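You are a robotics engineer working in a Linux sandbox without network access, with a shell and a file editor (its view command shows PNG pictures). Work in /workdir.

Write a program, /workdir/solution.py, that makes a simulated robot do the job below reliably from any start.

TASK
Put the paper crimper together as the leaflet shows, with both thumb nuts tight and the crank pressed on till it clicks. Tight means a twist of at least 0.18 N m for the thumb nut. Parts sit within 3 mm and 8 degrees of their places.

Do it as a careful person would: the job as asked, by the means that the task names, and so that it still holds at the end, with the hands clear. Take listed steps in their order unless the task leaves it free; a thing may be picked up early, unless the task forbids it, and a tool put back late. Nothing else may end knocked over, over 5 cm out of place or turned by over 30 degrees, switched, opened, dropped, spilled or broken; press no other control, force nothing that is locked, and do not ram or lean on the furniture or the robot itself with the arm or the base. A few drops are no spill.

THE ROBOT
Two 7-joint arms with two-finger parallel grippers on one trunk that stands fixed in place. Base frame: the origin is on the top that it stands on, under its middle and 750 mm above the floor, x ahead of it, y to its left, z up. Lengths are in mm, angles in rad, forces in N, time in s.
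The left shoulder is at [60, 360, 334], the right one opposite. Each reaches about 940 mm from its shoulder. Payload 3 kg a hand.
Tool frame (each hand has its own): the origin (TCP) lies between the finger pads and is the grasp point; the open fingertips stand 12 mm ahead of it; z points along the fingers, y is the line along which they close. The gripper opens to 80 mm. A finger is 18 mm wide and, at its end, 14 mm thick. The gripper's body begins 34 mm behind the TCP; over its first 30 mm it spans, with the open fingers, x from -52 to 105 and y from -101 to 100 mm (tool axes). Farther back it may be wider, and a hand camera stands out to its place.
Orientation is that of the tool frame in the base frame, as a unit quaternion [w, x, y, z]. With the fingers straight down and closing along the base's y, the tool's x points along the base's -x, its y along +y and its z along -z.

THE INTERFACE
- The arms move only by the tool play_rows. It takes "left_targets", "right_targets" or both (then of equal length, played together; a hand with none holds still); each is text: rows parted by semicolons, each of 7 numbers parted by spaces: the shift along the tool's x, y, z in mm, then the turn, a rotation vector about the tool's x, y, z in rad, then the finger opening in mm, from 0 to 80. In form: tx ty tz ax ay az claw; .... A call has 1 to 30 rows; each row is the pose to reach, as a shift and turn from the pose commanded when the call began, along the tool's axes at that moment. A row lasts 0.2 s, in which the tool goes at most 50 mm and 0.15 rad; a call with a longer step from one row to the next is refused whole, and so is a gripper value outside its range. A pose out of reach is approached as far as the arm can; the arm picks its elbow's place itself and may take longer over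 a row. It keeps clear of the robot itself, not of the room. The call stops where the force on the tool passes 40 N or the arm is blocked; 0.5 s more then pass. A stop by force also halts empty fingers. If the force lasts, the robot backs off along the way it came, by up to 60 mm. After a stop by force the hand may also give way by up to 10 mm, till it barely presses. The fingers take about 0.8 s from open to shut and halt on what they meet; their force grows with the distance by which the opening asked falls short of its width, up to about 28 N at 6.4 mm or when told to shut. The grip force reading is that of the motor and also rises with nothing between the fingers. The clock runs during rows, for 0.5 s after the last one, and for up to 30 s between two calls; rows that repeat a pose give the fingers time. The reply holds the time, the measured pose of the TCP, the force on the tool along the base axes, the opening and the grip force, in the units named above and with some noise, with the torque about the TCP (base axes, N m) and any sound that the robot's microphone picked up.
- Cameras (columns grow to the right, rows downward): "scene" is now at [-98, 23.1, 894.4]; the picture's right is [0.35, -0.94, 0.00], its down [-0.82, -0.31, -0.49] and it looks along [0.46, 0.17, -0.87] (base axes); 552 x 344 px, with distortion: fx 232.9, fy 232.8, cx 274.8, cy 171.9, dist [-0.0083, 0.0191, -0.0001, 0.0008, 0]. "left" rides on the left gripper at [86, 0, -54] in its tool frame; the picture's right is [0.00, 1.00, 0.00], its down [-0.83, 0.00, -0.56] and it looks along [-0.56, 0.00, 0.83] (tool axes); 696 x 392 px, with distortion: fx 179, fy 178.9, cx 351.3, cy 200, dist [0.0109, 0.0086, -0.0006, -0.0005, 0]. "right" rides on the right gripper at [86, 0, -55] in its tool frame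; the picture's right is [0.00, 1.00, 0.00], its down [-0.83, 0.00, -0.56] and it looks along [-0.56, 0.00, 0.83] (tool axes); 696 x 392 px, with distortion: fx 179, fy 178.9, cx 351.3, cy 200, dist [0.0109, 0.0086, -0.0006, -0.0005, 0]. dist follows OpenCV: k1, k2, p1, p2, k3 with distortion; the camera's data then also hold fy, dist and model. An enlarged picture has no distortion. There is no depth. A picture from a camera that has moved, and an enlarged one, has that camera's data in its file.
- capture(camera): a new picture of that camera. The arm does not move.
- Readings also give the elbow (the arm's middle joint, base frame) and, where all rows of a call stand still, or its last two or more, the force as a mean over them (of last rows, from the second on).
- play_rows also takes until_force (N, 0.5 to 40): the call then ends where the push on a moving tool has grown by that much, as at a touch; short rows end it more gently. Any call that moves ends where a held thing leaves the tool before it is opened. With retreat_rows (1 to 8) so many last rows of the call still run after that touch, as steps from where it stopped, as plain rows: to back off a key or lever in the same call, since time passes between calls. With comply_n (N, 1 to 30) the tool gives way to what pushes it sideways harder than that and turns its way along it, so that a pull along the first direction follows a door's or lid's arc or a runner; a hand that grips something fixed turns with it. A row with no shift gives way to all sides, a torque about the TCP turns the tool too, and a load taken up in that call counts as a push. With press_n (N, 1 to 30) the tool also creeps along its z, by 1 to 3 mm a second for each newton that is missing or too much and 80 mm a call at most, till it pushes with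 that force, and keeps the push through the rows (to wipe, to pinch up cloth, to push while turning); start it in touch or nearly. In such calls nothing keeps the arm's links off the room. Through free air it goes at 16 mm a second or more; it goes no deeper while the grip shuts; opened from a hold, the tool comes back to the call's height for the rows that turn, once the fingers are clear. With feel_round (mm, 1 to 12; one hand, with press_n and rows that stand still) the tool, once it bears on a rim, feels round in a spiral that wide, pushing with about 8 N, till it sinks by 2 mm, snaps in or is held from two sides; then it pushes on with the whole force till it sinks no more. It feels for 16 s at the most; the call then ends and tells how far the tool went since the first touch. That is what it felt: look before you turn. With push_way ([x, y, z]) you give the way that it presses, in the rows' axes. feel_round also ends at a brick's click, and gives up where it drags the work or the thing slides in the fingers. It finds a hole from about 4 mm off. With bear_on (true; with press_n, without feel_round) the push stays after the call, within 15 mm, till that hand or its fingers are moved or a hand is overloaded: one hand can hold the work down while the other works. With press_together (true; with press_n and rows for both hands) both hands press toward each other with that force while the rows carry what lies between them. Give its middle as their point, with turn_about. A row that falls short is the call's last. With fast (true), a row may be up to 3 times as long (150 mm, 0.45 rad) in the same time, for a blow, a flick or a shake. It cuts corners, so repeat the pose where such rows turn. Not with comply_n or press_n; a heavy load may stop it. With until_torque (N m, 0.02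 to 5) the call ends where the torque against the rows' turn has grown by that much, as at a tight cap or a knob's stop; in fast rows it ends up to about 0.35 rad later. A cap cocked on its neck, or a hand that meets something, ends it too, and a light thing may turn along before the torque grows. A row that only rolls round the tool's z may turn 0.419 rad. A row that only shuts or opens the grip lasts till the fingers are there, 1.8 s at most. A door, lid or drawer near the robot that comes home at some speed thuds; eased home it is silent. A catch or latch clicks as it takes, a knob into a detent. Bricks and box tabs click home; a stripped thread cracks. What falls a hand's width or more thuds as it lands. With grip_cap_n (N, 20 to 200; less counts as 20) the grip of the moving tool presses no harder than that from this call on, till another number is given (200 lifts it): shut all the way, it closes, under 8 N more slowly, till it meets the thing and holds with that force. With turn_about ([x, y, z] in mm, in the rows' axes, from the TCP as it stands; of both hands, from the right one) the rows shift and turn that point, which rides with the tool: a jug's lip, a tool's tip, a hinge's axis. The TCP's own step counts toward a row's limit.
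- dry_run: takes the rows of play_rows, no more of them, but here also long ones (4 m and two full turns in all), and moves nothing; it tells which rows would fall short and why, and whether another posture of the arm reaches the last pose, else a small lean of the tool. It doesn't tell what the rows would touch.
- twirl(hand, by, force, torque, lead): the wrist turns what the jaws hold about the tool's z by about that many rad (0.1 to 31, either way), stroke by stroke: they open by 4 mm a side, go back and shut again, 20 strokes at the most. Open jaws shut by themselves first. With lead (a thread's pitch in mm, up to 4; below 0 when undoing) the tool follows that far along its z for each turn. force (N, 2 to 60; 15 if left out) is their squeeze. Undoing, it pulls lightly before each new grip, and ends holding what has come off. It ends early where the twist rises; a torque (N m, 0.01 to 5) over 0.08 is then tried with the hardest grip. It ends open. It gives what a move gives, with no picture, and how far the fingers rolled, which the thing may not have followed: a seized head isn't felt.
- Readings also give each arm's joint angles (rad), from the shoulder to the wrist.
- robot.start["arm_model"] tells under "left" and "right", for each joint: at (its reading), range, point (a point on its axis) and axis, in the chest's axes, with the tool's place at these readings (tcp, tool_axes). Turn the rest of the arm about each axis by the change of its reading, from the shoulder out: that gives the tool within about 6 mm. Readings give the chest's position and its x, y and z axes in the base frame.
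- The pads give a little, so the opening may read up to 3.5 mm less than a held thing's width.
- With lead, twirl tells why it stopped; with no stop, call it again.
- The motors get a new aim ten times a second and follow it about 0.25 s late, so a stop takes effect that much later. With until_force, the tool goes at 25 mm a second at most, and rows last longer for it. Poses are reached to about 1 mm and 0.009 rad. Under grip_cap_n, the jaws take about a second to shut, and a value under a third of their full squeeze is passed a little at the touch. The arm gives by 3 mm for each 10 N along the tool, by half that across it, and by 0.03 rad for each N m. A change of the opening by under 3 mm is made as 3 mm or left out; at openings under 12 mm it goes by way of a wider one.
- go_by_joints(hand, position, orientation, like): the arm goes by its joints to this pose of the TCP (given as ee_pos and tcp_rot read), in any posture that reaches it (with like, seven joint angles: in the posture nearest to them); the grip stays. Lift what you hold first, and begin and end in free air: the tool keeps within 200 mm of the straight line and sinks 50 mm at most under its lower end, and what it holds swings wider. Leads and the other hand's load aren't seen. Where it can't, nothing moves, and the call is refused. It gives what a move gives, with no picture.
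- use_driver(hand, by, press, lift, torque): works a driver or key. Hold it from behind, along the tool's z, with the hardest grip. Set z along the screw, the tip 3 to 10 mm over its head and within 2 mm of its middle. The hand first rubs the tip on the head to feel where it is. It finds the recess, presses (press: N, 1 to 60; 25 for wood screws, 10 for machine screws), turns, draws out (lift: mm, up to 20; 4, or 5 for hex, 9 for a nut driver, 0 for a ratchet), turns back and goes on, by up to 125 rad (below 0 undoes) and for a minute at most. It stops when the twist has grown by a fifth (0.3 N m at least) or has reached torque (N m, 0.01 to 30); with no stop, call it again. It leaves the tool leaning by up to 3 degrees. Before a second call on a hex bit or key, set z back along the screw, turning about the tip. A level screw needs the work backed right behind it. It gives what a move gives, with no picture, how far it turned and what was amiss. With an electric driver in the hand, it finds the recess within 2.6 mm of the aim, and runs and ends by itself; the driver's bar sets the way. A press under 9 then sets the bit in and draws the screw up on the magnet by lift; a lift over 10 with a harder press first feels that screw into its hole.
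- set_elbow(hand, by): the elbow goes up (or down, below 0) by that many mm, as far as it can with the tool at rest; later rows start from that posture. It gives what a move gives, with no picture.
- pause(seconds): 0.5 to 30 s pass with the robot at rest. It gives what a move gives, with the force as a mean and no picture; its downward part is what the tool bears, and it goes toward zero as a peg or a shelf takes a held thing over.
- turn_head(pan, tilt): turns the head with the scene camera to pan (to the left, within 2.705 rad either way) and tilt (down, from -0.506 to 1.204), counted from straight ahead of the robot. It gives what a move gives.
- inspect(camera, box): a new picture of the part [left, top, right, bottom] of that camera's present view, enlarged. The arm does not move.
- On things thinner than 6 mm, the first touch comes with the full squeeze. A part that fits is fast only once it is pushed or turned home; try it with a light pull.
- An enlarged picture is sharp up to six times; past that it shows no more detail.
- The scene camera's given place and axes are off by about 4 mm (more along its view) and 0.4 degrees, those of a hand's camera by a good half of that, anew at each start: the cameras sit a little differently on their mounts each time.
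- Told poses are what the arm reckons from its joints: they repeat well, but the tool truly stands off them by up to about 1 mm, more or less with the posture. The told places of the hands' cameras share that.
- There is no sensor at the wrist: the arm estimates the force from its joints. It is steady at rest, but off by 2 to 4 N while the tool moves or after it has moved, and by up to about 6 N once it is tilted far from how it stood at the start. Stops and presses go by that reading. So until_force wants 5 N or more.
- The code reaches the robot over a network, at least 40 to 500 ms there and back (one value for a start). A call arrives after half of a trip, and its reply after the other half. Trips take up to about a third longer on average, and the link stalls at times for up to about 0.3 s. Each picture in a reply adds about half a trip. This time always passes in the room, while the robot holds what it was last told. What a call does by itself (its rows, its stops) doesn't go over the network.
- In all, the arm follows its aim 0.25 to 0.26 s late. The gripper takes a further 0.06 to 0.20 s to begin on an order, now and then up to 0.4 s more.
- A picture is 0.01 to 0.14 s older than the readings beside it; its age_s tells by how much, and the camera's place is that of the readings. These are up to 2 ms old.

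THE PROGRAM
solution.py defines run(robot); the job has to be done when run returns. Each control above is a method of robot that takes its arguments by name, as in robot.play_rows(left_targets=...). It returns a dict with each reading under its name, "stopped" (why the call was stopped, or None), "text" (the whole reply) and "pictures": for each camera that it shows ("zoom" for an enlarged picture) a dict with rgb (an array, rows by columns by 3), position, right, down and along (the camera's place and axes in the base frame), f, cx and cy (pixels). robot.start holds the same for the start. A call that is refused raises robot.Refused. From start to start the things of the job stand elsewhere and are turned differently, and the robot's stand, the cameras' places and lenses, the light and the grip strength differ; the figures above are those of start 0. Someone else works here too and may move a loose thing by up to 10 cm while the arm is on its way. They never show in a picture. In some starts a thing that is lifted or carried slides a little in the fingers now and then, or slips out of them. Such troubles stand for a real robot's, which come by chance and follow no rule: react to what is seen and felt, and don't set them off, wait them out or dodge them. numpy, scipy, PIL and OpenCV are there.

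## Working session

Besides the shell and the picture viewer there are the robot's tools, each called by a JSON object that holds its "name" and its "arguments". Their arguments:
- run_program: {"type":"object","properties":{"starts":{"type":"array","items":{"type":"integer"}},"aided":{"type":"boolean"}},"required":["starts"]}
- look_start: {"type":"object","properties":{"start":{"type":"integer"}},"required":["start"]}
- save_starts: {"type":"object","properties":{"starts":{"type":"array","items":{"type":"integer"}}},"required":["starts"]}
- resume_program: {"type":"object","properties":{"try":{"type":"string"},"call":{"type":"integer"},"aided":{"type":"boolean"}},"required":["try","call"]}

Start 0 reads:
clock: 0.0
left_ee_pos: [526.4, 336.2, 277.9]
left_tcp_rot: [0.0, -0.001, 1.0, -0.001]
left_ft_force: [0.0, 0.0, 0.0]
left_torque: [0.0, 0.0, 0.0]
left_width: 79.9
left_gripper_force: 0.0
left_joint angles: [0.023, -0.173, 0.028, 2.416, 0.009, 0.897, 0.047]
left_elbow: [86.9, 356.9, 659.1]
right_ee_pos: [694.5, -360.1, 277.2]
right_tcp_rot: [0.0, 0.0, 1.0, 0.0]
right_ft_force: [0.0, 0.0, 0.0]
right_torque: [0.0, 0.0, 0.0]
right_width: 79.9
right_gripper_force: 0.1
right_joint angles: [0.026, 0.309, -0.028, 1.801, 0.01, 1.033, -0.007]
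right_elbow: [234.1, -358.1, 610.1]
chest position: [-0.0, 0.0, 334.1]
chest axes: [[1.0, 0.0, 0.0], [0.0, 1.0, 0.0], [0.0, 0.0, 1.0]]
head pan, tilt: [0.356, 1.063]
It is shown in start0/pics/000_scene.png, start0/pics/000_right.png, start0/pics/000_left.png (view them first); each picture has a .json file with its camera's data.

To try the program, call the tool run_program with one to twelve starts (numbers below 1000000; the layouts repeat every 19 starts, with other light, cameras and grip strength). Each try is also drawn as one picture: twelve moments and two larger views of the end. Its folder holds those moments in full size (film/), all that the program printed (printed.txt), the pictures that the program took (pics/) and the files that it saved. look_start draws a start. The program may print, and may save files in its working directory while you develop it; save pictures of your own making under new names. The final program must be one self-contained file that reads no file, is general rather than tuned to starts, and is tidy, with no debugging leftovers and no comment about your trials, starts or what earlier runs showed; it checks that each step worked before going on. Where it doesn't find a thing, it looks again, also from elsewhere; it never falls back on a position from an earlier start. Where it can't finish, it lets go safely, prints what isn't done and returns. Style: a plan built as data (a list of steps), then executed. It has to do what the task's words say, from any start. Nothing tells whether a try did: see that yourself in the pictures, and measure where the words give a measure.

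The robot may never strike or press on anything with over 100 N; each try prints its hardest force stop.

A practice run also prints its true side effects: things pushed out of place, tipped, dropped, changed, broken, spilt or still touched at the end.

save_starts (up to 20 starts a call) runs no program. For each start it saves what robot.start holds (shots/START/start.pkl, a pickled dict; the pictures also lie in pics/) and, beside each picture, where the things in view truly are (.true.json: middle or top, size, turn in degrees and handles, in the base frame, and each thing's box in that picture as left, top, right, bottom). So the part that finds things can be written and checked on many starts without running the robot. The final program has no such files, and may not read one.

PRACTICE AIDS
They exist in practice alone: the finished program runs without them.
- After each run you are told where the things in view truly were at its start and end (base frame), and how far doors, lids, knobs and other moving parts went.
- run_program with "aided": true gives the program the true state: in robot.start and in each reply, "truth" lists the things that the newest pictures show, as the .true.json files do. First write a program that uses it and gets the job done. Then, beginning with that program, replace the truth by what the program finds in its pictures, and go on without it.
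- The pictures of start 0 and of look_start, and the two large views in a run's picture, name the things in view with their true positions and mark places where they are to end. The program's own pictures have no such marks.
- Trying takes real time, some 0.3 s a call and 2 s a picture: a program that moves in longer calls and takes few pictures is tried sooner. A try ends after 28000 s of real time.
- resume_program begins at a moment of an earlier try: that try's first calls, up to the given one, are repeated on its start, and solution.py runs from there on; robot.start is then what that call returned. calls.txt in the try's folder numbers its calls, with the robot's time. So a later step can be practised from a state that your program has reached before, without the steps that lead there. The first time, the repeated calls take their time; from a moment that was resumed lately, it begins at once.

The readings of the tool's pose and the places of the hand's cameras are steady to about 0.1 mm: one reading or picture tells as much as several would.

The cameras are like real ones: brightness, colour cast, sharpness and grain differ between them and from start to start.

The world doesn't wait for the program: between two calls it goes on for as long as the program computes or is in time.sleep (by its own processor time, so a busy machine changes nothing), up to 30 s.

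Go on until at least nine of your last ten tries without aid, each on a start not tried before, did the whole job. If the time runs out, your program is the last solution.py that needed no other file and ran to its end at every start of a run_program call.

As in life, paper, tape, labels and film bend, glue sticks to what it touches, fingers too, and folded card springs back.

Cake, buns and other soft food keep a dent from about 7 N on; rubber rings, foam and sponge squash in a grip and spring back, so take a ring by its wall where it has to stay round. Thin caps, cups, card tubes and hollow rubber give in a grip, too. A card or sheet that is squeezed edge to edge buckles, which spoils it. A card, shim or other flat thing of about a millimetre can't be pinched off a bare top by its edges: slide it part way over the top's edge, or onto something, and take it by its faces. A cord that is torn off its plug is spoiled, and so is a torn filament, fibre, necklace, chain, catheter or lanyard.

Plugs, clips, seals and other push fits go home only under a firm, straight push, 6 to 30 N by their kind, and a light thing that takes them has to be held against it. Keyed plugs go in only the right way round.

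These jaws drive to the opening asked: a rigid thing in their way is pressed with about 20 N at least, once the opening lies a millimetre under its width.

```bash
cd /workdir; ls -laR . | head -50; cat start0/pics/*.json; nproc; free -g; python3 -V
```

```text
.:
total 16
drwxr-xr-x  4 agent agent 4096 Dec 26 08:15 .
drwxr-xr-x 22 root  root  4096 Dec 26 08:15 ..
drwxr-xr-x  2 agent agent 4096 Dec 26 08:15 pics
drwxr-xr-x  3 agent agent 4096 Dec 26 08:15 start0

./pics:
total 8
drwxr-xr-x 2 agent agent 4096 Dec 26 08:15 .
drwxr-xr-x 4 agent agent 4096 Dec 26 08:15 ..

./start0:
total 12
drwxr-xr-x 3 agent agent 4096 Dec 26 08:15 .
drwxr-xr-x 4 agent agent 4096 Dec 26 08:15 ..
drwxr-xr-x 2 agent agent 4096 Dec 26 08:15 pics

./start0/pics:
total 1000
drwxr-xr-x 2 agent agent   4096 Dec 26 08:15 .
drwxr-xr-x 3 agent agent   4096 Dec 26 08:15 ..
-rw-r--r-- 1 agent agent    272 Jan  1  1970 000_left.json
-rw-r--r-- 1 agent agent 308414 Jan  1  1970 000_left.png
-rw-r--r-- 1 agent agent    273 Jan  1  1970 000_right.json
-rw-r--r-- 1 agent agent 403132 Jan  1  1970 000_right.png
-rw-r--r-- 1 agent agent    273 Jan  1  1970 000_scene.json
-rw-r--r-- 1 agent agent 284875 Jan  1  1970 000_scene.png
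{"position": [440.3, 335.9, 332.7], "right": [-0.0042, 1.0, -0.0025], "down": [0.8265, 0.0049, 0.5629], "along": [0.5629, 0.0003, -0.8265], "f": 179.0, "cx": 351.3, "cy": 200.0, "fy": 178.9, "dist": [0.0109, 0.0086, -0.0006, -0.0005, 0], "model": "radial", "age_s": 0.038}{"position": [608.3, -360.8, 331.9], "right": [-0.0015, 1.0, -0.0008], "down": [0.8269, 0.0017, 0.5623], "along": [0.5623, 0.0002, -0.8269], "f": 179.0, "cx": 351.3, "cy": 200.0, "fy": 178.9, "dist": [0.0109, 0.0086, -0.0006, -0.0005, 0], "model": "radial", "age_s": 0.037}{"position": [-98.0, 23.1, 894.4], "right": [0.3491, -0.9371, 0.0], "down": [-0.8191, -0.3052, -0.4857], "along": [0.4552, 0.1696, -0.8741], "f": 232.9, "cx": 274.8, "cy": 171.9, "fy": 232.8, "dist": [-0.0083, 0.0191, -0.0001, 0.0008, 0], "model": "radial", "age_s": 0.023}2
               total        used        free      shared  buff/cache   available
Mem:               3           0           3           0           0           3
Swap:              0           0           0
Python 3.13.15
```

View /workdir/start0/pics/000_scene.png

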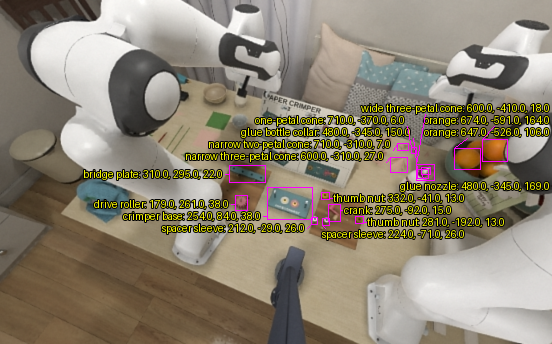

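View /workdir/start0/pics/000_right.png

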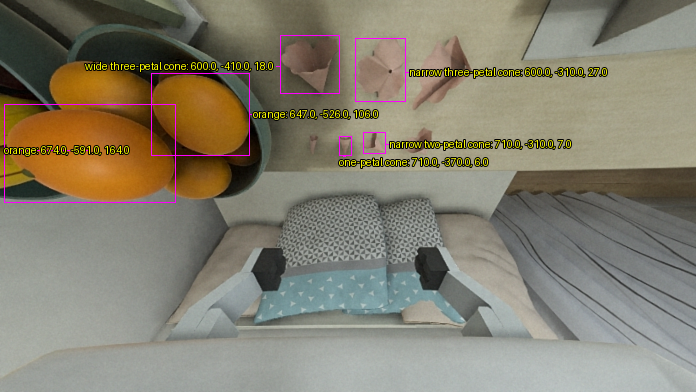

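View /workdir/start0/pics/000_left.png

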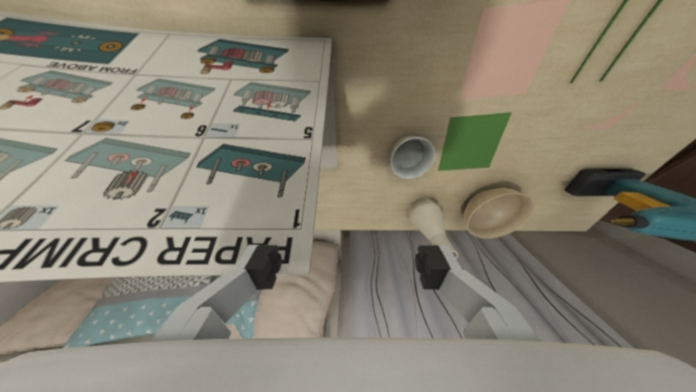

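{"name": "save_starts", "arguments": {"starts": [0,1,2,3,4,5,6,7,8,9,10,11,12,13,14,15,16,17,18]}}

```text
shots/0: start.pkl, pics/000_scene.true.json, pics/000_right.true.json, pics/000_left.true.json
shots/1: start.pkl, pics/000_scene.true.json, pics/000_right.true.json, pics/000_left.true.json
shots/2: start.pkl, pics/000_scene.true.json, pics/000_right.true.json, pics/000_left.true.json
shots/3: start.pkl, pics/000_scene.true.json, pics/000_right.true.json, pics/000_left.true.json
shots/4: start.pkl, pics/000_scene.true.json, pics/000_right.true.json, pics/000_left.true.json
shots/5: start.pkl, pics/000_scene.true.json, pics/000_right.true.json, pics/000_left.true.json
shots/6: start.pkl, pics/000_scene.true.json, pics/000_right.true.json, pics/000_left.true.json
shots/7: start.pkl, pics/000_scene.true.json, pics/000_right.true.json, pics/000_left.true.json
shots/8: start.pkl, pics/000_scene.true.json, pics/000_right.true.json, pics/000_left.true.json
shots/9: start.pkl, pics/000_scene.true.json, pics/000_right.true.json, pics/000_left.true.json
shots/10: start.pkl, pics/000_scene.true.json, pics/000_right.true.json, pics/000_left.true.json
shots/11: start.pkl, pics/000_scene.true.json, pics/000_right.true.json, pics/000_left.true.json
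shots/12: start.pkl, pics/000_scene.true.json, pics/000_right.true.json, pics/000_left.true.json
shots/13: start.pkl, pics/000_scene.true.json, pics/000_right.true.json, pics/000_left.true.json
shots/14: start.pkl, pics/000_scene.true.json, pics/000_right.true.json, pics/000_left.true.json
shots/15: start.pkl, pics/000_scene.true.json, pics/000_right.true.json, pics/000_left.true.json
shots/16: start.pkl, pics/000_scene.true.json, pics/000_right.true.json, pics/000_left.true.json
shots/17: start.pkl, pics/000_scene.true.json, pics/000_right.true.json, pics/000_left.true.json
shots/18: start.pkl, pics/000_scene.true.json, pics/000_right.true.json, pics/000_left.true.json
```

```bash
cd /workdir; ls -R shots/0; cat shots/0/pics/000_scene.true.json; echo; python3 -c "
import pickle
d=pickle.load(open('shots/0/start.pkl','rb'))
for k,v in d.items():
    if k=='pictures':
        for c,p in v.items():
            print(c,{a:(b if a!='rgb' else b.shape) for a,b in p.items()})
    else: print(k,':',v)
"; pip list 2>/dev/null
```

```text
shots/0:
pics
start.pkl

shots/0/pics:
000_left.json
000_left.png
000_left.true.json
000_right.json
000_right.png
000_right.true.json
000_scene.json
000_scene.png
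000_scene.true.json
{"time_s": 0.0, "things": [{"name": "crimper base", "centre": [254.0, 84.0, 38.0], "size": [165.0, 85.0, 75.0], "yaw": -89.0, "tilt": 0, "foot_top_z": [0.0, 75.0], "box": [267, 187, 312, 219]}, {"name": "drive roller", "centre": [179.0, 261.0, 38.0], "size": [47.0, 46.0, 63.0], "yaw": -5.0, "tilt": 0, "foot_top_z": [6.0, 69.0], "box": [235, 195, 247, 210]}, {"name": "spacer sleeve", "centre": [224.0, -71.0, 26.0], "size": [18.0, 18.0, 39.0], "yaw": -101.0, "tilt": 0, "foot_top_z": [6.0, 45.0], "box": [322, 218, 329, 225]}, {"name": "spacer sleeve", "centre": [212.0, -29.0, 26.0], "size": [18.0, 18.0, 39.0], "yaw": 135.0, "tilt": 0, "foot_top_z": [6.0, 45.0], "box": [311, 217, 317, 224]}, {"name": "bridge plate", "centre": [310.0, 295.0, 22.0], "size": [156.0, 28.0, 8.0], "yaw": -90.0, "tilt": 0, "foot_top_z": [18.0, 26.0], "box": [229, 165, 265, 182]}, {"name": "thumb nut", "centre": [281.0, -192.0, 13.0], "size": [28.0, 28.0, 14.0], "yaw": 120.0, "tilt": 0, "foot_top_z": [6.0, 20.0], "box": [355, 216, 363, 223]}, {"name": "thumb nut", "centre": [332.0, -41.0, 13.0], "size": [28.0, 28.0, 14.0], "yaw": 94.0, "tilt": 0, "foot_top_z": [6.0, 20.0], "box": [321, 192, 329, 199]}, {"name": "crank", "centre": [275.0, -92.0, 15.0], "size": [52.0, 18.0, 48.0], "yaw": -111.0, "tilt": 90, "foot_top_z": [5.0, 24.0], "box": [328, 204, 340, 221]}, {"name": "glue nozzle", "centre": [480.0, -345.0, 169.0], "moves": "turns", "axis": [0.0, 0.0, 1.0], "pivot": [480.0, -345.0, 158.0], "now": 120.0, "shut_open": [0.0, 120.0], "box": [421, 167, 430, 174]}, {"name": "orange", "centre": [647.0, -526.0, 106.0], "size": [83.0, 83.0, 83.0], "yaw": -41.0, "tilt": 97, "foot_top_z": [45.0, 166.0], "box": [454, 148, 480, 169]}, {"name": "glue bottle collar", "centre": [480.0, -345.0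, 150.0], "size": [29.0, 28.0, 16.0], "yaw": -128.0, "tilt": 0, "foot_top_z": [142.0, 158.0], "box": [417, 169, 428, 178]}, {"name": "orange", "centre": [674.0, -591.0, 164.0], "size": [82.0, 82.0, 82.0], "yaw": -90.0, "tilt": 15, "foot_top_z": [112.0, 216.0], "box": [482, 139, 507, 161]}, {"name": "one-petal cone", "centre": [710.0, -370.0, 6.0], "corners": [[727.0, -369.0, 2.0], [694.0, -359.0, 13.0], [692.0, -381.0, 11.0], [726.0, -372.0, 2.0]], "top_z": 21.0, "own_corners": [[694.0, -359.0, 13.0], [692.0, -381.0, 11.0], [726.0, -372.0, 2.0], [727.0, -369.0, 2.0]], "lies_open": 0.84, "box": [411, 147, 416, 153]}, {"name": "narrow two-petal cone", "centre": [710.0, -310.0, 7.0], "corners": [[723.0, -297.0, 2.0], [721.0, -295.0, 3.0], [684.0, -317.0, 9.0], [706.0, -337.0, 6.0]], "top_z": 24.0, "own_corners": [[684.0, -315.0, 15.0], [684.0, -317.0, 9.0], [709.0, -336.0, 11.0], [723.0, -296.0, 4.0]], "lies_open": 1.0, "box": [397, 143, 408, 150]}, {"name": "narrow three-petal cone", "centre": [600.0, -310.0, 27.0], "corners": [[638.0, -302.0, 3.0], [612.0, -275.0, 0.0], [561.0, -298.0, 1.0], [609.0, -351.0, 1.0]], "top_z": 58.0, "own_corners": [[574.0, -282.0, 2.0], [588.0, -348.0, 2.0], [625.0, -338.0, 2.0], [630.0, -283.0, 1.0]], "lies_open": 0.67, "box": [390, 157, 407, 172]}, {"name": "wide three-petal cone", "centre": [600.0, -410.0, 18.0], "corners": [[626.0, -405.0, 4.0], [564.0, -376.0, 16.0], [564.0, -432.0, 0.0], [586.0, -454.0, 26.0]], "top_z": 67.0, "own_corners": [[564.0, -376.0, 16.0], [572.0, -450.0, 9.0], [591.0, -449.0, 30.0], [625.0, -404.0, 3.0]], "lies_open": 0.52, "box": [416, 164, 434, 180]}]}
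stopped : None
text : clock: 0.0
left_ee_pos: [526.4, 336.2, 277.9]
left_tcp_rot: [0.0, -0.001, 1.0, -0.001]
left_ft_force: [0.0, 0.0, 0.0]
left_torque: [0.0, 0.0, 0.0]
left_width: 79.9
left_gripper_force: 0.0
left_joint angles: [0.023, -0.173, 0.028, 2.416, 0.009, 0.897, 0.047]
left_elbow: [86.9, 356.9, 659.1]
right_ee_pos: [694.5, -360.1, 277.2]
right_tcp_rot: [0.0, 0.0, 1.0, 0.0]
right_ft_force: [0.0, 0.0, 0.0]
right_torque: [0.0, 0.0, 0.0]
right_width: 79.9
right_gripper_force: 0.1
right_joint angles: [0.026, 0.309, -0.028, 1.801, 0.01, 1.033, -0.007]
right_elbow: [234.1, -358.1, 610.1]
chest position: [-0.0, 0.0, 334.1]
chest axes: [[1.0, 0.0, 0.0], [0.0, 1.0, 0.0], [0.0, 0.0, 1.0]]
head pan, tilt: [0.356, 1.063]
clock : 0.0
left_ee_pos : [526.4, 336.2, 277.9]
left_tcp_rot : [0.0, -0.001, 1.0, -0.001]
left_ft_force : [0.0, 0.0, 0.0]
left_torque : [0.0, 0.0, 0.0]
left_width : 79.9
left_gripper_force : 0.0
left_joint angles : [0.023, -0.173, 0.028, 2.416, 0.009, 0.897, 0.047]
left_elbow : [86.9, 356.9, 659.1]
right_ee_pos : [694.5, -360.1, 277.2]
right_tcp_rot : [0.0, 0.0, 1.0, 0.0]
right_ft_force : [0.0, 0.0, 0.0]
right_torque : [0.0, 0.0, 0.0]
right_width : 79.9
right_gripper_force : 0.1
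right_joint angles : [0.026, 0.309, -0.028, 1.801, 0.01, 1.033, -0.007]
right_elbow : [234.1, -358.1, 610.1]
chest position : [-0.0, 0.0, 334.1]
chest axes : [[1.0, 0.0, 0.0], [0.0, 1.0, 0.0], [0.0, 0.0, 1.0]]
head pan, tilt : [0.356, 1.063]
scene {'position': array([-98. ,  23.1, 894.4]), 'right': array([ 0.3491, -0.9371,  0.    ]), 'down': array([-0.8191, -0.3052, -0.4857]), 'along': array([ 0.4552,  0.1696, -0.8741]), 'f': 232.9, 'cx': 274.8, 'cy': 171.9, 'fy': 232.8, 'dist': array([-0.0083,  0.0191, -0.0001,  0.0008,  0.    ]), 'model': 'radial', 'age_s': 0.023, 'rgb': (344, 552, 3)}
right {'position': array([ 608.3, -360.8,  331.9]), 'right': array([-1.5e-03,  1.0e+00, -8.0e-04]), 'down': array([0.8269, 0.0017, 0.5623]), 'along': array([ 5.623e-01,  2.000e-04, -8.269e-01]), 'f': 179.0, 'cx': 351.3, 'cy': 200.0, 'fy': 178.9, 'dist': array([ 0.0109,  0.0086, -0.0006, -0.0005,  0.    ]), 'model': 'radial', 'age_s': 0.037, 'rgb': (392, 696, 3)}
left {'position': array([440.3, 335.9, 332.7]), 'right': array([-0.0042,  1.    , -0.0025]), 'down': array([0.8265, 0.0049, 0.5629]), 'along': array([ 5.629e-01,  3.000e-04, -8.265e-01]), 'f': 179.0, 'cx': 351.3, 'cy': 200.0, 'fy': 178.9, 'dist': array([ 0.0109,  0.0086, -0.0006, -0.0005,  0.    ]), 'model': 'radial', 'age_s': 0.038, 'rgb': (392, 696, 3)}
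arm_model : {'left': {'at': [0.02182, -0.17191, 0.02827, 2.41519, 0.00855, 0.89762, 0.04695], 'range': [[-2.86234, 2.86234], [-1.72788, 1.72788], [-2.86234, 2.86234], [0.10472, 3.03687], [-2.86234, 2.86234], [-0.57596, 3.12414], [-3.64774, 2.07694]], 'point': [[60.0, 360.0, 0.0], [60.0, 360.0, 0.0], [5.9, 361.2, 311.4], [87.1, 357.1, 325.5], [438.5, 340.4, 150.8], [438.5, 340.4, 150.8], [526.5, 336.3, 43.9]], 'axis': [[0.0, 0.0, -1.0], [0.0218, 0.9998, 0.0], [0.1711, -0.0037, -0.9852], [0.0497, 0.9988, 0.0048], [-0.7815, 0.0359, 0.6229], [0.0443, 0.999, -0.0019], [-0.0007, 0.002, 1.0]], 'slides': [False, False, False, False, False, False, False], 'tcp': [526.6, 336.1, -56.1], 'tool_axes': [[-1.0, -0.0026, -0.0007], [-0.0026, 1.0, -0.002], [0.0007, -0.002, -1.0]]}, 'right': {'at': [0.02601, 0.3084, -0.0288, 1.80048, 0.01012, 1.03341, -0.00681], 'range': [[-2.86234, 2.86234], [-1.72788, 1.72788], [-2.86234, 2.86234], [0.10472, 3.03687], [-2.86234, 2.86234], [-0.57596, 3.12414], [-3.64774, 2.07694]], 'point': [[60.0, -360.0, 0.0], [60.0, -360.0, 0.0], [155.9, -357.5, 301.1], [234.5, -357.8, 276.1], [606.5, -359.5, 150.2], [606.5, -359.5, 150.2], [694.5, -360.1, 43.2]], 'axis': [[0.0, 0.0, 1.0], [-0.0259, 0.9997, 0.0], [0.3034, 0.0079, 0.9528], [0.0015, 1.0, -0.0087], [0.8588, -0.0057, -0.5123], [0.0066, 1.0, 0.0], [-0.0004, 0.0, -1.0]], 'slides': [False, False, False, False, False, False, False], 'tcp': [694.4, -360.1, -56.8], 'tool_axes': [[-1.0, -0.0002, 0.0004], [-0.0002, 1.0, 0.0], [-0.0004, 0.0, -1.0]]}}
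```

```bash
cd /workdir; python3 -c "
import json,pickle,glob
names=['crimper base','drive roller','idler roller','spacer sleeve','bridge plate','thumb nut','crank']
for s in range(19):
    d=pickle.load(open(f'shots/{s}/start.pkl','rb'))
    print('== start',s, d['left_ee_pos'], d['right_ee_pos'], d['head pan, tilt'], d['chest position'], d['pictures']['scene']['position'], d['pictures']['scene']['f'])
    seen={}
    for c in ['scene','left','right']:
        t=json.load(open(f'shots/{s}/pics/000_{c}.true.json'))
        for th in t['things']:
            seen[(th['name'],tuple(th.get('centre',[])))]=th
    oth=[]
    for (n,c),th in seen.items():
        if any(k in n for k in ['crimper','roller','sleeve','bridge','nut','crank','leaflet']):
            print('   ',n,c,th.get('size'),th.get('yaw'),th.get('tilt'),th.get('foot_top_z'))
        else: oth.append(n)
    print('    other:',oth)
"
```

```text
== start 0 [526.4, 336.2, 277.9] [694.5, -360.1, 277.2] [0.356, 1.063] [-0.0, 0.0, 334.1] [-98.   23.1 894.4] 232.9
    crimper base (254.0, 84.0, 38.0) [165.0, 85.0, 75.0] -89.0 0 [0.0, 75.0]
    drive roller (179.0, 261.0, 38.0) [47.0, 46.0, 63.0] -5.0 0 [6.0, 69.0]
    spacer sleeve (224.0, -71.0, 26.0) [18.0, 18.0, 39.0] -101.0 0 [6.0, 45.0]
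    spacer sleeve (212.0, -29.0, 26.0) [18.0, 18.0, 39.0] 135.0 0 [6.0, 45.0]
    bridge plate (310.0, 295.0, 22.0) [156.0, 28.0, 8.0] -90.0 0 [18.0, 26.0]
    thumb nut (281.0, -192.0, 13.0) [28.0, 28.0, 14.0] 120.0 0 [6.0, 20.0]
    thumb nut (332.0, -41.0, 13.0) [28.0, 28.0, 14.0] 94.0 0 [6.0, 20.0]
    crank (275.0, -92.0, 15.0) [52.0, 18.0, 48.0] -111.0 90 [5.0, 24.0]
    other: ['glue nozzle', 'orange', 'glue bottle collar', 'orange', 'one-petal cone', 'narrow two-petal cone', 'narrow three-petal cone', 'wide three-petal cone']
== start 1 [671.6, 135.6, 327.3] [526.5, -326.4, 254.8] [0.154, 1.136] [0.3, 0.1, 333.9] [-99.7   9.3 889.7] 228.5
    crimper base (311.0, 44.0, 38.0) [165.0, 85.0, 75.0] -84.0 0 [0.0, 75.0]
    idler roller (265.0, 329.0, 30.0) [47.0, 46.0, 48.0] 91.0 0 [6.0, 54.0]
    drive roller (269.0, 218.0, 38.0) [47.0, 46.0, 63.0] -41.0 0 [7.0, 70.0]
    spacer sleeve (368.0, -73.0, 26.0) [18.0, 18.0, 39.0] -91.0 0 [6.0, 45.0]
    spacer sleeve (330.0, -198.0, 26.0) [18.0, 18.0, 39.0] 19.0 0 [6.0, 45.0]
    bridge plate (360.0, 245.0, 22.0) [156.0, 28.0, 8.0] -90.0 0 [18.0, 26.0]
    thumb nut (248.0, -182.0, 13.0) [28.0, 28.0, 14.0] 157.0 0 [6.0, 20.0]
    thumb nut (350.0, -256.0, 8.0) [28.0, 28.0, 14.0] -166.0 7 [-1.0, 17.0]
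    crank (282.0, -246.0, 13.0) [52.0, 18.0, 48.0] -113.0 82 [-6.0, 32.0]
    crimper leaflet (546.0, 21.0, 133.0) [420.0, 193.0, 265.0] -96.0 0 [0.0, 265.0]
    other: ['glue nozzle', 'glue bottle collar', 'glue bottle', 'narrow three-petal cone', 'flattened three-petal cone', 'wide three-petal cone']
== start 2 [557.4, 188.4, 331.1] [501.2, -347.2, 287.9] [0.386, 1.037] [0.0, -0.2, 333.9] [-97.   25.6 896.2] 211.8
    crimper base (315.0, 40.0, 38.0) [165.0, 85.0, 75.0] -90.0 0 [0.0, 75.0]
    idler roller (220.0, 238.0, 30.0) [47.0, 46.0, 48.0] -16.0 0 [6.0, 54.0]
    drive roller (210.0, 153.0, 36.0) [47.0, 46.0, 63.0] -115.0 14 [-2.0, 74.0]
    spacer sleeve (405.0, -205.0, 26.0) [18.0, 18.0, 39.0] 18.0 0 [6.0, 45.0]
    spacer sleeve (224.0, -276.0, 8.0) [18.0, 18.0, 39.0] 179.0 90 [-3.0, 20.0]
    bridge plate (360.0, 245.0, 22.0) [156.0, 28.0, 8.0] -90.0 0 [18.0, 26.0]
    thumb nut (206.0, -137.0, 8.0) [28.0, 28.0, 14.0] 139.0 7 [-1.0, 17.0]
    thumb nut (262.0, -181.0, 13.0) [28.0, 28.0, 14.0] -47.0 0 [6.0, 20.0]
    crank (285.0, -77.0, 12.0) [52.0, 18.0, 48.0] -32.0 85 [-1.0, 25.0]
    crimper leaflet (544.0, 30.0, 133.0) [420.0, 193.0, 265.0] -93.0 0 [0.0, 265.0]
    other: ['glue nozzle', 'glue bottle collar', 'glue bottle', 'narrow three-petal cone', 'wide three-petal cone', 'flattened three-petal cone']
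== start 3 [530.9, 245.4, 258.0] [508.1, -217.4, 263.9] [0.033, 1.138] [-0.0, -0.0, 334.1] [-99.    2.  889.6] 217.1
    crimper base (345.0, 36.0, 38.0) [165.0, 85.0, 75.0] -78.0 0 [0.0, 75.0]
    idler roller (263.0, 320.0, 30.0) [47.0, 46.0, 48.0] -156.0 0 [6.0, 54.0]
    drive roller (220.0, 226.0, 38.0) [47.0, 46.0, 63.0] 73.0 0 [6.0, 69.0]
    spacer sleeve (221.0, -230.0, 26.0) [18.0, 18.0, 39.0] -132.0 0 [6.0, 45.0]
    spacer sleeve (352.0, -78.0, 26.0) [18.0, 18.0, 39.0] 5.0 0 [6.0, 45.0]
    bridge plate (360.0, 245.0, 22.0) [156.0, 28.0, 8.0] -90.0 0 [18.0, 26.0]
    thumb nut (402.0, -222.0, 13.0) [28.0, 28.0, 14.0] 50.0 0 [6.0, 20.0]
    thumb nut (236.0, -99.0, 13.0) [28.0, 28.0, 14.0] 10.0 0 [6.0, 20.0]
    crank (364.0, -132.0, 15.0) [52.0, 18.0, 48.0] 94.0 90 [5.0, 24.0]
    crimper leaflet (542.0, 74.0, 133.0) [420.0, 193.0, 265.0] -87.0 0 [0.0, 265.0]
    other: ['glue nozzle', 'glue bottle collar', 'glue bottle', 'flattened three-petal cone', 'glue dish', 'narrow three-petal cone']
== start 4 [537.1, 157.4, 270.3] [506.8, -315.7, 299.4] [0.129, 1.119] [0.1, 0.1, 334.0] [-98.3   8.  890.8] 213.3
    crimper base (304.0, 32.0, 38.0) [165.0, 85.0, 75.0] -92.0 0 [0.0, 75.0]
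    idler roller (230.0, 265.0, 30.0) [47.0, 46.0, 48.0] 146.0 0 [6.0, 54.0]
    drive roller (251.0, 166.0, 38.0) [47.0, 46.0, 63.0] -84.0 0 [6.0, 69.0]
    spacer sleeve (336.0, -244.0, 26.0) [18.0, 18.0, 39.0] 3.0 0 [6.0, 45.0]
    spacer sleeve (355.0, -99.0, 26.0) [18.0, 18.0, 39.0] -11.0 0 [6.0, 45.0]
    bridge plate (360.0, 245.0, 22.0) [156.0, 28.0, 8.0] -90.0 0 [18.0, 26.0]
    thumb nut (216.0, -157.0, 13.0) [28.0, 28.0, 14.0] 156.0 0 [6.0, 20.0]
    thumb nut (276.0, -250.0, 13.0) [28.0, 28.0, 14.0] -19.0 0 [6.0, 20.0]
    crank (406.0, -224.0, 12.0) [52.0, 18.0, 48.0] 45.0 90 [-3.0, 26.0]
    crimper leaflet (539.0, 44.0, 133.0) [420.0, 193.0, 265.0] -93.0 0 [0.0, 265.0]
    other: ['glue nozzle', 'glue bottle collar', 'glue bottle', 'narrow three-petal cone', 'flattened three-petal cone', 'wide three-petal cone']
== start 5 [634.7, 123.7, 272.8] [546.9, -429.7, 305.3] [-0.166, 1.203] [-0.3, 0.1, 334.1] [-104.6   -9.2  885.9] 223.0
    crimper base (265.0, -10.0, 38.0) [165.0, 85.0, 75.0] -90.0 0 [0.0, 75.0]
    idler roller (180.0, 236.0, 30.0) [47.0, 46.0, 48.0] 5.0 0 [6.0, 54.0]
    drive roller (236.0, 173.0, 38.0) [47.0, 46.0, 63.0] 2.0 0 [6.0, 69.0]
    spacer sleeve (218.0, -219.0, 26.0) [18.0, 18.0, 39.0] 167.0 0 [6.0, 45.0]
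    spacer sleeve (327.0, -136.0, 26.0) [18.0, 18.0, 39.0] -105.0 0 [6.0, 45.0]
    bridge plate (302.0, 185.0, 22.0) [156.0, 28.0, 8.0] -89.0 0 [18.0, 26.0]
    thumb nut (271.0, -236.0, 13.0) [28.0, 28.0, 14.0] 161.0 0 [6.0, 20.0]
    thumb nut (180.0, -301.0, 13.0) [28.0, 28.0, 14.0] 112.0 0 [6.0, 20.0]
    crank (164.0, -128.0, 11.0) [52.0, 18.0, 48.0] 47.0 76 [-7.0, 30.0]
    crimper leaflet (497.0, 6.0, 133.0) [420.0, 193.0, 265.0] -93.0 0 [0.0, 265.0]
    other: ['glue nozzle', 'glue bottle collar', 'glue bottle', 'narrow three-petal cone', 'orange', 'wide three-petal cone']
== start 6 [472.2, 220.7, 281.6] [601.2, -146.0, 296.9] [0.318, 1.094] [0.1, 0.0, 334.1] [-99.1  20.  892.4] 273.8
    crimper base (264.0, 91.0, 38.0) [165.0, 85.0, 75.0] -84.0 0 [0.0, 75.0]
    idler roller (237.0, 371.0, 30.0) [47.0, 46.0, 48.0] -48.0 0 [6.0, 54.0]
    drive roller (239.0, 275.0, 38.0) [47.0, 46.0, 63.0] -22.0 0 [6.0, 69.0]
    spacer sleeve (255.0, -30.0, 26.0) [18.0, 18.0, 39.0] -95.0 0 [6.0, 45.0]
    spacer sleeve (315.0, -32.0, 26.0) [18.0, 18.0, 39.0] -72.0 0 [6.0, 45.0]
    bridge plate (310.0, 295.0, 22.0) [156.0, 28.0, 8.0] -90.0 0 [18.0, 26.0]
    thumb nut (274.0, -81.0, 13.0) [28.0, 28.0, 14.0] -54.0 0 [6.0, 20.0]
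    thumb nut (329.0, -165.0, 13.0) [28.0, 28.0, 14.0] 23.0 0 [6.0, 20.0]
    crank (259.0, -168.0, 15.0) [52.0, 18.0, 48.0] 42.0 90 [5.0, 24.0]
    crimper leaflet (489.0, 166.0, 133.0) [420.0, 193.0, 265.0] -90.0 0 [0.0, 265.0]
    other: ['glue nozzle', 'glue bottle collar', 'flattened three-petal cone', 'wide two-petal cone', 'narrow three-petal cone', 'glue bottle']
== start 7 [642.4, 194.9, 301.4] [533.7, -377.7, 321.6] [-0.009, 1.136] [-0.1, -0.1, 334.2] [-9.890e+01 -5.000e-01  8.898e+02] 213.9
    crimper base (304.0, 35.0, 38.0) [165.0, 85.0, 75.0] -91.0 0 [0.0, 75.0]
    idler roller (241.0, 324.0, 30.0) [47.0, 46.0, 48.0] -54.0 0 [6.0, 54.0]
    drive roller (300.0, 205.0, 38.0) [47.0, 46.0, 63.0] -18.0 0 [6.0, 69.0]
    spacer sleeve (230.0, -248.0, 26.0) [18.0, 18.0, 39.0] 65.0 0 [6.0, 45.0]
    spacer sleeve (239.0, -187.0, 26.0) [18.0, 18.0, 39.0] 26.0 0 [6.0, 45.0]
    bridge plate (360.0, 245.0, 22.0) [156.0, 28.0, 8.0] -90.0 0 [18.0, 26.0]
    thumb nut (385.0, -124.0, 13.0) [28.0, 28.0, 14.0] 171.0 0 [6.0, 20.0]
    thumb nut (277.0, -131.0, 13.0) [28.0, 28.0, 14.0] 4.0 0 [6.0, 20.0]
    crank (383.0, -235.0, 14.0) [52.0, 18.0, 48.0] -46.0 92 [4.0, 25.0]
    crimper leaflet (542.0, 88.0, 133.0) [420.0, 193.0, 265.0] -94.0 0 [0.0, 265.0]
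    other: ['glue nozzle', 'glue bottle collar', 'glue bottle', 'narrow three-petal cone', 'wide three-petal cone', 'orange']
== start 8 [586.3, 22.8, 322.1] [394.6, -363.5, 325.6] [0.152, 1.054] [0.1, 0.1, 334.1] [-94.   10.1 895. ] 239.5
    crimper base (314.0, -6.0, 38.0) [165.0, 85.0, 75.0] -85.0 0 [0.0, 75.0]
    idler roller (206.0, 295.0, 28.0) [47.0, 46.0, 48.0] 94.0 11 [-2.0, 58.0]
    drive roller (305.0, 140.0, 38.0) [47.0, 46.0, 63.0] -172.0 0 [6.0, 69.0]
    spacer sleeve (271.0, -146.0, 26.0) [18.0, 18.0, 39.0] -31.0 0 [6.0, 45.0]
    spacer sleeve (371.0, -266.0, 26.0) [18.0, 18.0, 39.0] -105.0 0 [6.0, 45.0]
    bridge plate (360.0, 195.0, 22.0) [156.0, 28.0, 8.0] -90.0 0 [18.0, 26.0]
    thumb nut (279.0, -302.0, 11.0) [28.0, 28.0, 14.0] 8.0 35 [-4.0, 25.0]
    thumb nut (347.0, -123.0, 13.0) [28.0, 28.0, 14.0] -101.0 0 [6.0, 20.0]
    crank (321.0, -202.0, 15.0) [52.0, 18.0, 48.0] -35.0 90 [5.0, 24.0]
    crimper leaflet (534.0, 17.0, 133.0) [420.0, 193.0, 265.0] -91.0 0 [0.0, 265.0]
    other: ['glue nozzle', 'glue bottle collar', 'glue bottle', 'fittings board', 'thirty second key', 'narrow three-petal cone']
== start 9 [561.2, 171.9, 319.3] [469.0, -305.5, 288.7] [0.045, 1.049] [0.0, -0.0, 334.0] [-92.9   3.1 895.4] 252.2
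    crimper base (310.0, 44.0, 38.0) [165.0, 85.0, 75.0] -91.0 0 [0.0, 75.0]
    idler roller (218.0, 345.0, 28.0) [47.0, 46.0, 48.0] -171.0 12 [-1.0, 57.0]
    drive roller (285.0, 231.0, 38.0) [47.0, 46.0, 63.0] 6.0 0 [6.0, 69.0]
    spacer sleeve (193.0, -234.0, 8.0) [18.0, 18.0, 39.0] -94.0 90 [-3.0, 20.0]
    spacer sleeve (406.0, -95.0, 26.0) [18.0, 18.0, 39.0] -176.0 0 [6.0, 45.0]
    bridge plate (360.0, 245.0, 22.0) [156.0, 28.0, 8.0] -90.0 0 [18.0, 26.0]
    thumb nut (367.0, -264.0, 8.0) [28.0, 28.0, 14.0] -34.0 7 [-1.0, 17.0]
    thumb nut (297.0, -242.0, 13.0) [28.0, 28.0, 14.0] -23.0 0 [6.0, 20.0]
    crank (297.0, -181.0, 15.0) [52.0, 18.0, 48.0] -135.0 90 [5.0, 24.0]
    crimper leaflet (547.0, 52.0, 133.0) [420.0, 193.0, 265.0] -85.0 0 [0.0, 265.0]
    other: ['glue nozzle', 'glue bottle collar', 'glue bottle', 'narrow three-petal cone', 'flattened three-petal cone', 'fittings board']
== start 10 [578.9, 195.8, 288.9] [561.5, -240.1, 279.4] [0.229, 1.119] [0.1, -0.0, 334.1] [-99.3  14.1 890.9] 280.2
    crimper base (269.0, 99.0, 38.0) [165.0, 85.0, 75.0] -88.0 0 [0.0, 75.0]
    idler roller (230.0, 324.0, 30.0) [47.0, 46.0, 48.0] -44.0 0 [6.0, 54.0]
    drive roller (172.0, 248.0, 38.0) [47.0, 46.0, 63.0] -171.0 0 [6.0, 69.0]
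    spacer sleeve (264.0, -81.0, 26.0) [18.0, 18.0, 39.0] 134.0 0 [6.0, 45.0]
    spacer sleeve (363.0, -149.0, 26.0) [18.0, 18.0, 39.0] -129.0 0 [6.0, 45.0]
    bridge plate (307.0, 317.0, 22.0) [156.0, 28.0, 8.0] -87.0 0 [18.0, 26.0]
    thumb nut (262.0, -180.0, 13.0) [28.0, 28.0, 14.0] -73.0 0 [6.0, 20.0]
    thumb nut (168.0, -195.0, 13.0) [28.0, 28.0, 14.0] 57.0 0 [6.0, 20.0]
    crank (255.0, -132.0, 15.0) [52.0, 18.0, 48.0] 12.0 90 [5.0, 24.0]
    crimper leaflet (493.0, 98.0, 133.0) [420.0, 193.0, 265.0] -92.0 0 [0.0, 265.0]
    other: ['glue nozzle', 'glue bottle collar', 'glue bottle', 'narrow three-petal cone', 'flattened three-petal cone', 'wide two-petal cone']
== start 11 [547.4, 252.1, 332.0] [539.6, -276.5, 302.0] [0.211, 1.143] [-0.0, -0.0, 334.1] [-100.9   12.7  889.3] 210.5
    crimper base (267.0, 104.0, 38.0) [165.0, 85.0, 75.0] -93.0 0 [0.0, 75.0]
    idler roller (248.0, 319.0, 30.0) [47.0, 46.0, 48.0] 95.0 0 [6.0, 54.0]
    drive roller (213.0, 247.0, 38.0) [47.0, 46.0, 63.0] -90.0 0 [6.0, 69.0]
    spacer sleeve (301.0, -68.0, 26.0) [18.0, 18.0, 39.0] 68.0 0 [6.0, 45.0]
    spacer sleeve (288.0, -238.0, 8.0) [18.0, 18.0, 39.0] 0.0 90 [-3.0, 20.0]
    bridge plate (310.0, 295.0, 22.0) [156.0, 28.0, 8.0] -90.0 0 [18.0, 26.0]
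    thumb nut (345.0, -203.0, 13.0) [28.0, 28.0, 14.0] 75.0 0 [6.0, 20.0]
    thumb nut (232.0, -89.0, 13.0) [28.0, 28.0, 14.0] 31.0 0 [6.0, 20.0]
    crank (349.0, -32.0, 13.0) [52.0, 18.0, 48.0] -90.0 90 [2.0, 24.0]
    crimper leaflet (497.0, 150.0, 133.0) [420.0, 193.0, 265.0] -93.0 0 [0.0, 265.0]
    other: ['glue nozzle', 'glue bottle collar', 'glue bottle', 'narrow three-petal cone', 'flattened three-petal cone', 'wide three-petal cone']
== start 12 [556.7, 60.9, 352.2] [529.3, -317.2, 257.8] [-0.124, 1.155] [0.0, -0.0, 334.1] [-100.7   -7.3  888.7] 217.9
    crimper base (315.0, 40.0, 38.0) [165.0, 85.0, 75.0] -90.0 0 [0.0, 75.0]
    idler roller (224.0, 298.0, 30.0) [47.0, 46.0, 48.0] 171.0 0 [6.0, 54.0]
    drive roller (248.0, 166.0, 38.0) [47.0, 46.0, 63.0] -104.0 0 [6.0, 69.0]
    spacer sleeve (241.0, -81.0, 26.0) [18.0, 18.0, 39.0] 136.0 0 [6.0, 45.0]
    spacer sleeve (360.0, -208.0, 26.0) [18.0, 18.0, 39.0] -93.0 0 [6.0, 45.0]
    bridge plate (360.0, 245.0, 22.0) [156.0, 28.0, 8.0] -90.0 0 [18.0, 26.0]
    thumb nut (209.0, -155.0, 11.0) [28.0, 28.0, 14.0] 98.0 37 [-5.0, 26.0]
    thumb nut (362.0, -83.0, 13.0) [28.0, 28.0, 14.0] -116.0 0 [6.0, 20.0]
    crank (361.0, -247.0, 14.0) [52.0, 18.0, 48.0] 169.0 83 [1.0, 28.0]
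    crimper leaflet (548.0, 75.0, 133.0) [420.0, 193.0, 265.0] -85.0 0 [0.0, 265.0]
    other: ['glue nozzle', 'glue bottle collar', 'glue bottle', 'narrow three-petal cone', 'flattened three-petal cone', 'wide three-petal cone']
== start 13 [652.6, 61.2, 279.6] [421.9, -364.7, 288.5] [-0.054, 1.079] [0.1, -0.1, 334.0] [-95.   -3.5 893.4] 225.6
    crimper base (265.0, -10.0, 38.0) [165.0, 85.0, 75.0] -90.0 0 [0.0, 75.0]
    idler roller (197.0, 277.0, 30.0) [47.0, 46.0, 48.0] 21.0 0 [6.0, 54.0]
    drive roller (234.0, 117.0, 38.0) [47.0, 46.0, 63.0] 87.0 0 [6.0, 69.0]
    spacer sleeve (187.0, -136.0, 26.0) [18.0, 18.0, 39.0] 8.0 0 [6.0, 45.0]
    spacer sleeve (355.0, -100.0, 8.0) [18.0, 18.0, 39.0] 4.0 90 [-3.0, 20.0]
    bridge plate (310.0, 195.0, 22.0) [156.0, 28.0, 8.0] -90.0 0 [18.0, 26.0]
    thumb nut (290.0, -140.0, 13.0) [28.0, 28.0, 14.0] -166.0 0 [6.0, 20.0]
    thumb nut (278.0, -299.0, 13.0) [28.0, 28.0, 14.0] 168.0 0 [6.0, 20.0]
    crank (213.0, -314.0, 11.0) [52.0, 18.0, 48.0] 150.0 90 [-2.0, 24.0]
    crimper leaflet (498.0, -15.0, 133.0) [420.0, 193.0, 265.0] -91.0 0 [0.0, 265.0]
    other: ['glue nozzle', 'glue bottle collar', 'glue bottle', 'narrow three-petal cone', 'flattened three-petal cone', 'wide three-petal cone']
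== start 14 [648.1, 154.2, 307.3] [528.8, -300.4, 256.1] [0.08, 1.145] [0.1, 0.1, 333.9] [-99.7   4.8 889.2] 276.3
    crimper base (301.0, 42.0, 38.0) [165.0, 85.0, 75.0] -90.0 0 [0.0, 75.0]
    idler roller (243.0, 325.0, 30.0) [47.0, 46.0, 48.0] -147.0 0 [6.0, 54.0]
    drive roller (237.0, 172.0, 38.0) [47.0, 46.0, 63.0] 73.0 0 [6.0, 69.0]
    spacer sleeve (325.0, -280.0, 8.0) [18.0, 18.0, 39.0] -1.0 90 [-3.0, 20.0]
    spacer sleeve (402.0, -122.0, 26.0) [18.0, 18.0, 39.0] -1.0 0 [6.0, 45.0]
    bridge plate (360.0, 245.0, 22.0) [156.0, 28.0, 8.0] -90.0 0 [18.0, 26.0]
    thumb nut (224.0, -133.0, 13.0) [28.0, 28.0, 14.0] -105.0 0 [6.0, 20.0]
    thumb nut (380.0, -211.0, 13.0) [28.0, 28.0, 14.0] -57.0 0 [6.0, 20.0]
    crank (258.0, -241.0, 15.0) [52.0, 18.0, 48.0] 175.0 90 [5.0, 24.0]
    crimper leaflet (548.0, 40.0, 133.0) [420.0, 193.0, 265.0] -89.0 0 [0.0, 265.0]
    other: ['glue nozzle', 'glue bottle collar', 'glue bottle', 'narrow three-petal cone', 'flattened three-petal cone', 'wide three-petal cone']
== start 15 [556.2, 120.9, 251.3] [507.4, -381.7, 265.1] [0.058, 1.147] [0.0, 0.1, 333.8] [-99.8   3.4 889.1] 242.1
    crimper base (302.0, 38.0, 38.0) [165.0, 85.0, 75.0] -88.0 0 [0.0, 75.0]
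    idler roller (256.0, 345.0, 28.0) [47.0, 46.0, 48.0] 21.0 12 [-1.0, 58.0]
    drive roller (219.0, 219.0, 38.0) [47.0, 46.0, 63.0] -135.0 0 [6.0, 69.0]
    spacer sleeve (222.0, -245.0, 26.0) [18.0, 18.0, 39.0] -170.0 0 [6.0, 45.0]
    spacer sleeve (195.0, -141.0, 8.0) [18.0, 18.0, 39.0] -85.0 90 [-3.0, 20.0]
    bridge plate (360.0, 245.0, 22.0) [156.0, 28.0, 8.0] -90.0 0 [18.0, 26.0]
    thumb nut (413.0, -222.0, 13.0) [28.0, 28.0, 14.0] 44.0 0 [6.0, 20.0]
    thumb nut (339.0, -170.0, 13.0) [28.0, 28.0, 14.0] -4.0 0 [6.0, 20.0]
    crank (318.0, -247.0, 13.0) [52.0, 18.0, 48.0] 87.0 90 [2.0, 24.0]
    crimper leaflet (540.0, 125.0, 133.0) [420.0, 193.0, 265.0] -92.0 0 [0.0, 265.0]
    other: ['glue nozzle', 'glue bottle collar', 'glue bottle', 'narrow three-petal cone', 'wide three-petal cone', 'flattened three-petal cone']
== start 16 [515.3, 212.5, 255.4] [590.5, -160.3, 270.9] [0.183, 1.087] [-0.1, -0.1, 334.1] [-96.6  11.8 892.8] 217.6
    crimper base (309.0, 96.0, 38.0) [165.0, 85.0, 75.0] 84.0 0 [0.0, 75.0]
    idler roller (229.0, 381.0, 30.0) [47.0, 46.0, 48.0] -24.0 0 [6.0, 54.0]
    drive roller (374.0, 359.0, 36.0) [47.0, 46.0, 63.0] 163.0 14 [-1.0, 74.0]
    spacer sleeve (263.0, -41.0, 26.0) [18.0, 18.0, 39.0] 122.0 0 [6.0, 45.0]
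    spacer sleeve (348.0, -151.0, 26.0) [18.0, 18.0, 39.0] -163.0 0 [6.0, 45.0]
    bridge plate (310.0, 295.0, 22.0) [156.0, 28.0, 8.0] -90.0 0 [18.0, 26.0]
    thumb nut (321.0, -204.0, 10.0) [28.0, 28.0, 14.0] -54.0 35 [-6.0, 27.0]
    thumb nut (273.0, -204.0, 10.0) [28.0, 28.0, 14.0] 61.0 36 [-6.0, 27.0]
    crank (287.0, -95.0, 15.0) [52.0, 18.0, 48.0] 123.0 90 [5.0, 24.0]
    crimper leaflet (491.0, 100.0, 133.0) [420.0, 193.0, 265.0] -92.0 0 [0.0, 265.0]
    other: ['glue nozzle', 'glue bottle collar', 'flattened three-petal cone', 'narrow three-petal cone', 'wide two-petal cone', 'glue bottle']
== start 17 [521.9, 202.0, 284.2] [528.0, -237.1, 306.5] [0.11, 1.15] [0.0, 0.0, 334.0] [-100.3    6.6  888.9] 208.1
    crimper base (307.0, 94.0, 38.0) [165.0, 85.0, 75.0] -87.0 0 [0.0, 75.0]
    idler roller (201.0, 370.0, 28.0) [47.0, 46.0, 48.0] 18.0 10 [-1.0, 57.0]
    drive roller (286.0, 295.0, 38.0) [47.0, 46.0, 63.0] -113.0 0 [6.0, 69.0]
    spacer sleeve (251.0, -188.0, 26.0) [18.0, 18.0, 39.0] 141.0 0 [6.0, 45.0]
    spacer sleeve (358.0, -146.0, 26.0) [18.0, 18.0, 39.0] 38.0 0 [6.0, 45.0]
    bridge plate (360.0, 295.0, 22.0) [156.0, 28.0, 8.0] -90.0 0 [18.0, 26.0]
    thumb nut (244.0, -107.0, 13.0) [28.0, 28.0, 14.0] -93.0 0 [6.0, 20.0]
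    thumb nut (393.0, -213.0, 10.0) [28.0, 28.0, 14.0] -146.0 33 [-6.0, 26.0]
    crank (322.0, -216.0, 11.0) [52.0, 18.0, 48.0] 69.0 90 [-2.0, 24.0]
    crimper leaflet (549.0, 71.0, 133.0) [420.0, 193.0, 265.0] -89.0 0 [0.0, 265.0]
    other: ['glue nozzle', 'glue bottle collar', 'glue bottle', 'narrow three-petal cone', 'flattened three-petal cone', 'wide three-petal cone']
== start 18 [572.3, -1.0, 291.2] [494.6, -426.9, 354.4] [-0.061, 1.126] [-0.1, -0.0, 334.0] [-98.3  -3.8 890.3] 269.0
    crimper base (312.0, 1.0, 38.0) [165.0, 85.0, 75.0] -87.0 0 [0.0, 75.0]
    idler roller (288.0, 265.0, 30.0) [47.0, 46.0, 48.0] -112.0 0 [6.0, 54.0]
    drive roller (212.0, 167.0, 38.0) [47.0, 46.0, 63.0] -67.0 0 [6.0, 69.0]
    spacer sleeve (423.0, -270.0, 20.0) [18.0, 18.0, 39.0] -161.0 0 [0.0, 39.0]
    spacer sleeve (391.0, -314.0, 8.0) [18.0, 18.0, 39.0] 17.0 90 [-3.0, 20.0]
    bridge plate (353.0, 219.0, 22.0) [156.0, 28.0, 8.0] -88.0 0 [18.0, 26.0]
    thumb nut (265.0, -161.0, 13.0) [28.0, 28.0, 14.0] 28.0 0 [6.0, 20.0]
    thumb nut (339.0, -248.0, 13.0) [28.0, 28.0, 14.0] 44.0 0 [6.0, 20.0]
    crank (262.0, -315.0, 12.0) [52.0, 18.0, 48.0] 66.0 92 [-3.0, 26.0]
    crimper leaflet (541.0, 13.0, 133.0) [420.0, 193.0, 265.0] -90.0 0 [0.0, 265.0]
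    other: ['glue nozzle', 'glue bottle collar', 'glue bottle', 'narrow three-petal cone', 'bird house ornament', 'wide three-petal cone']
```

```bash
cd /workdir; mkdir -p dev; python3 -c "
from PIL import Image
import pickle
ims=[Image.fromarray(pickle.load(open(f'shots/{s}/start.pkl','rb'))['pictures']['scene']['rgb']) for s in range(19)]
for k in range(2):
    W=Image.new('RGB',(552*3,344*4 if k else 344*3))
    sub=ims[:9] if k==0 else ims[9:]
    for i,im in enumerate(sub): W.paste(im,((i%3)*552,(i//3)*344))
    W.save(f'dev/all{k}.png')
"
```

```text
(no output)
```

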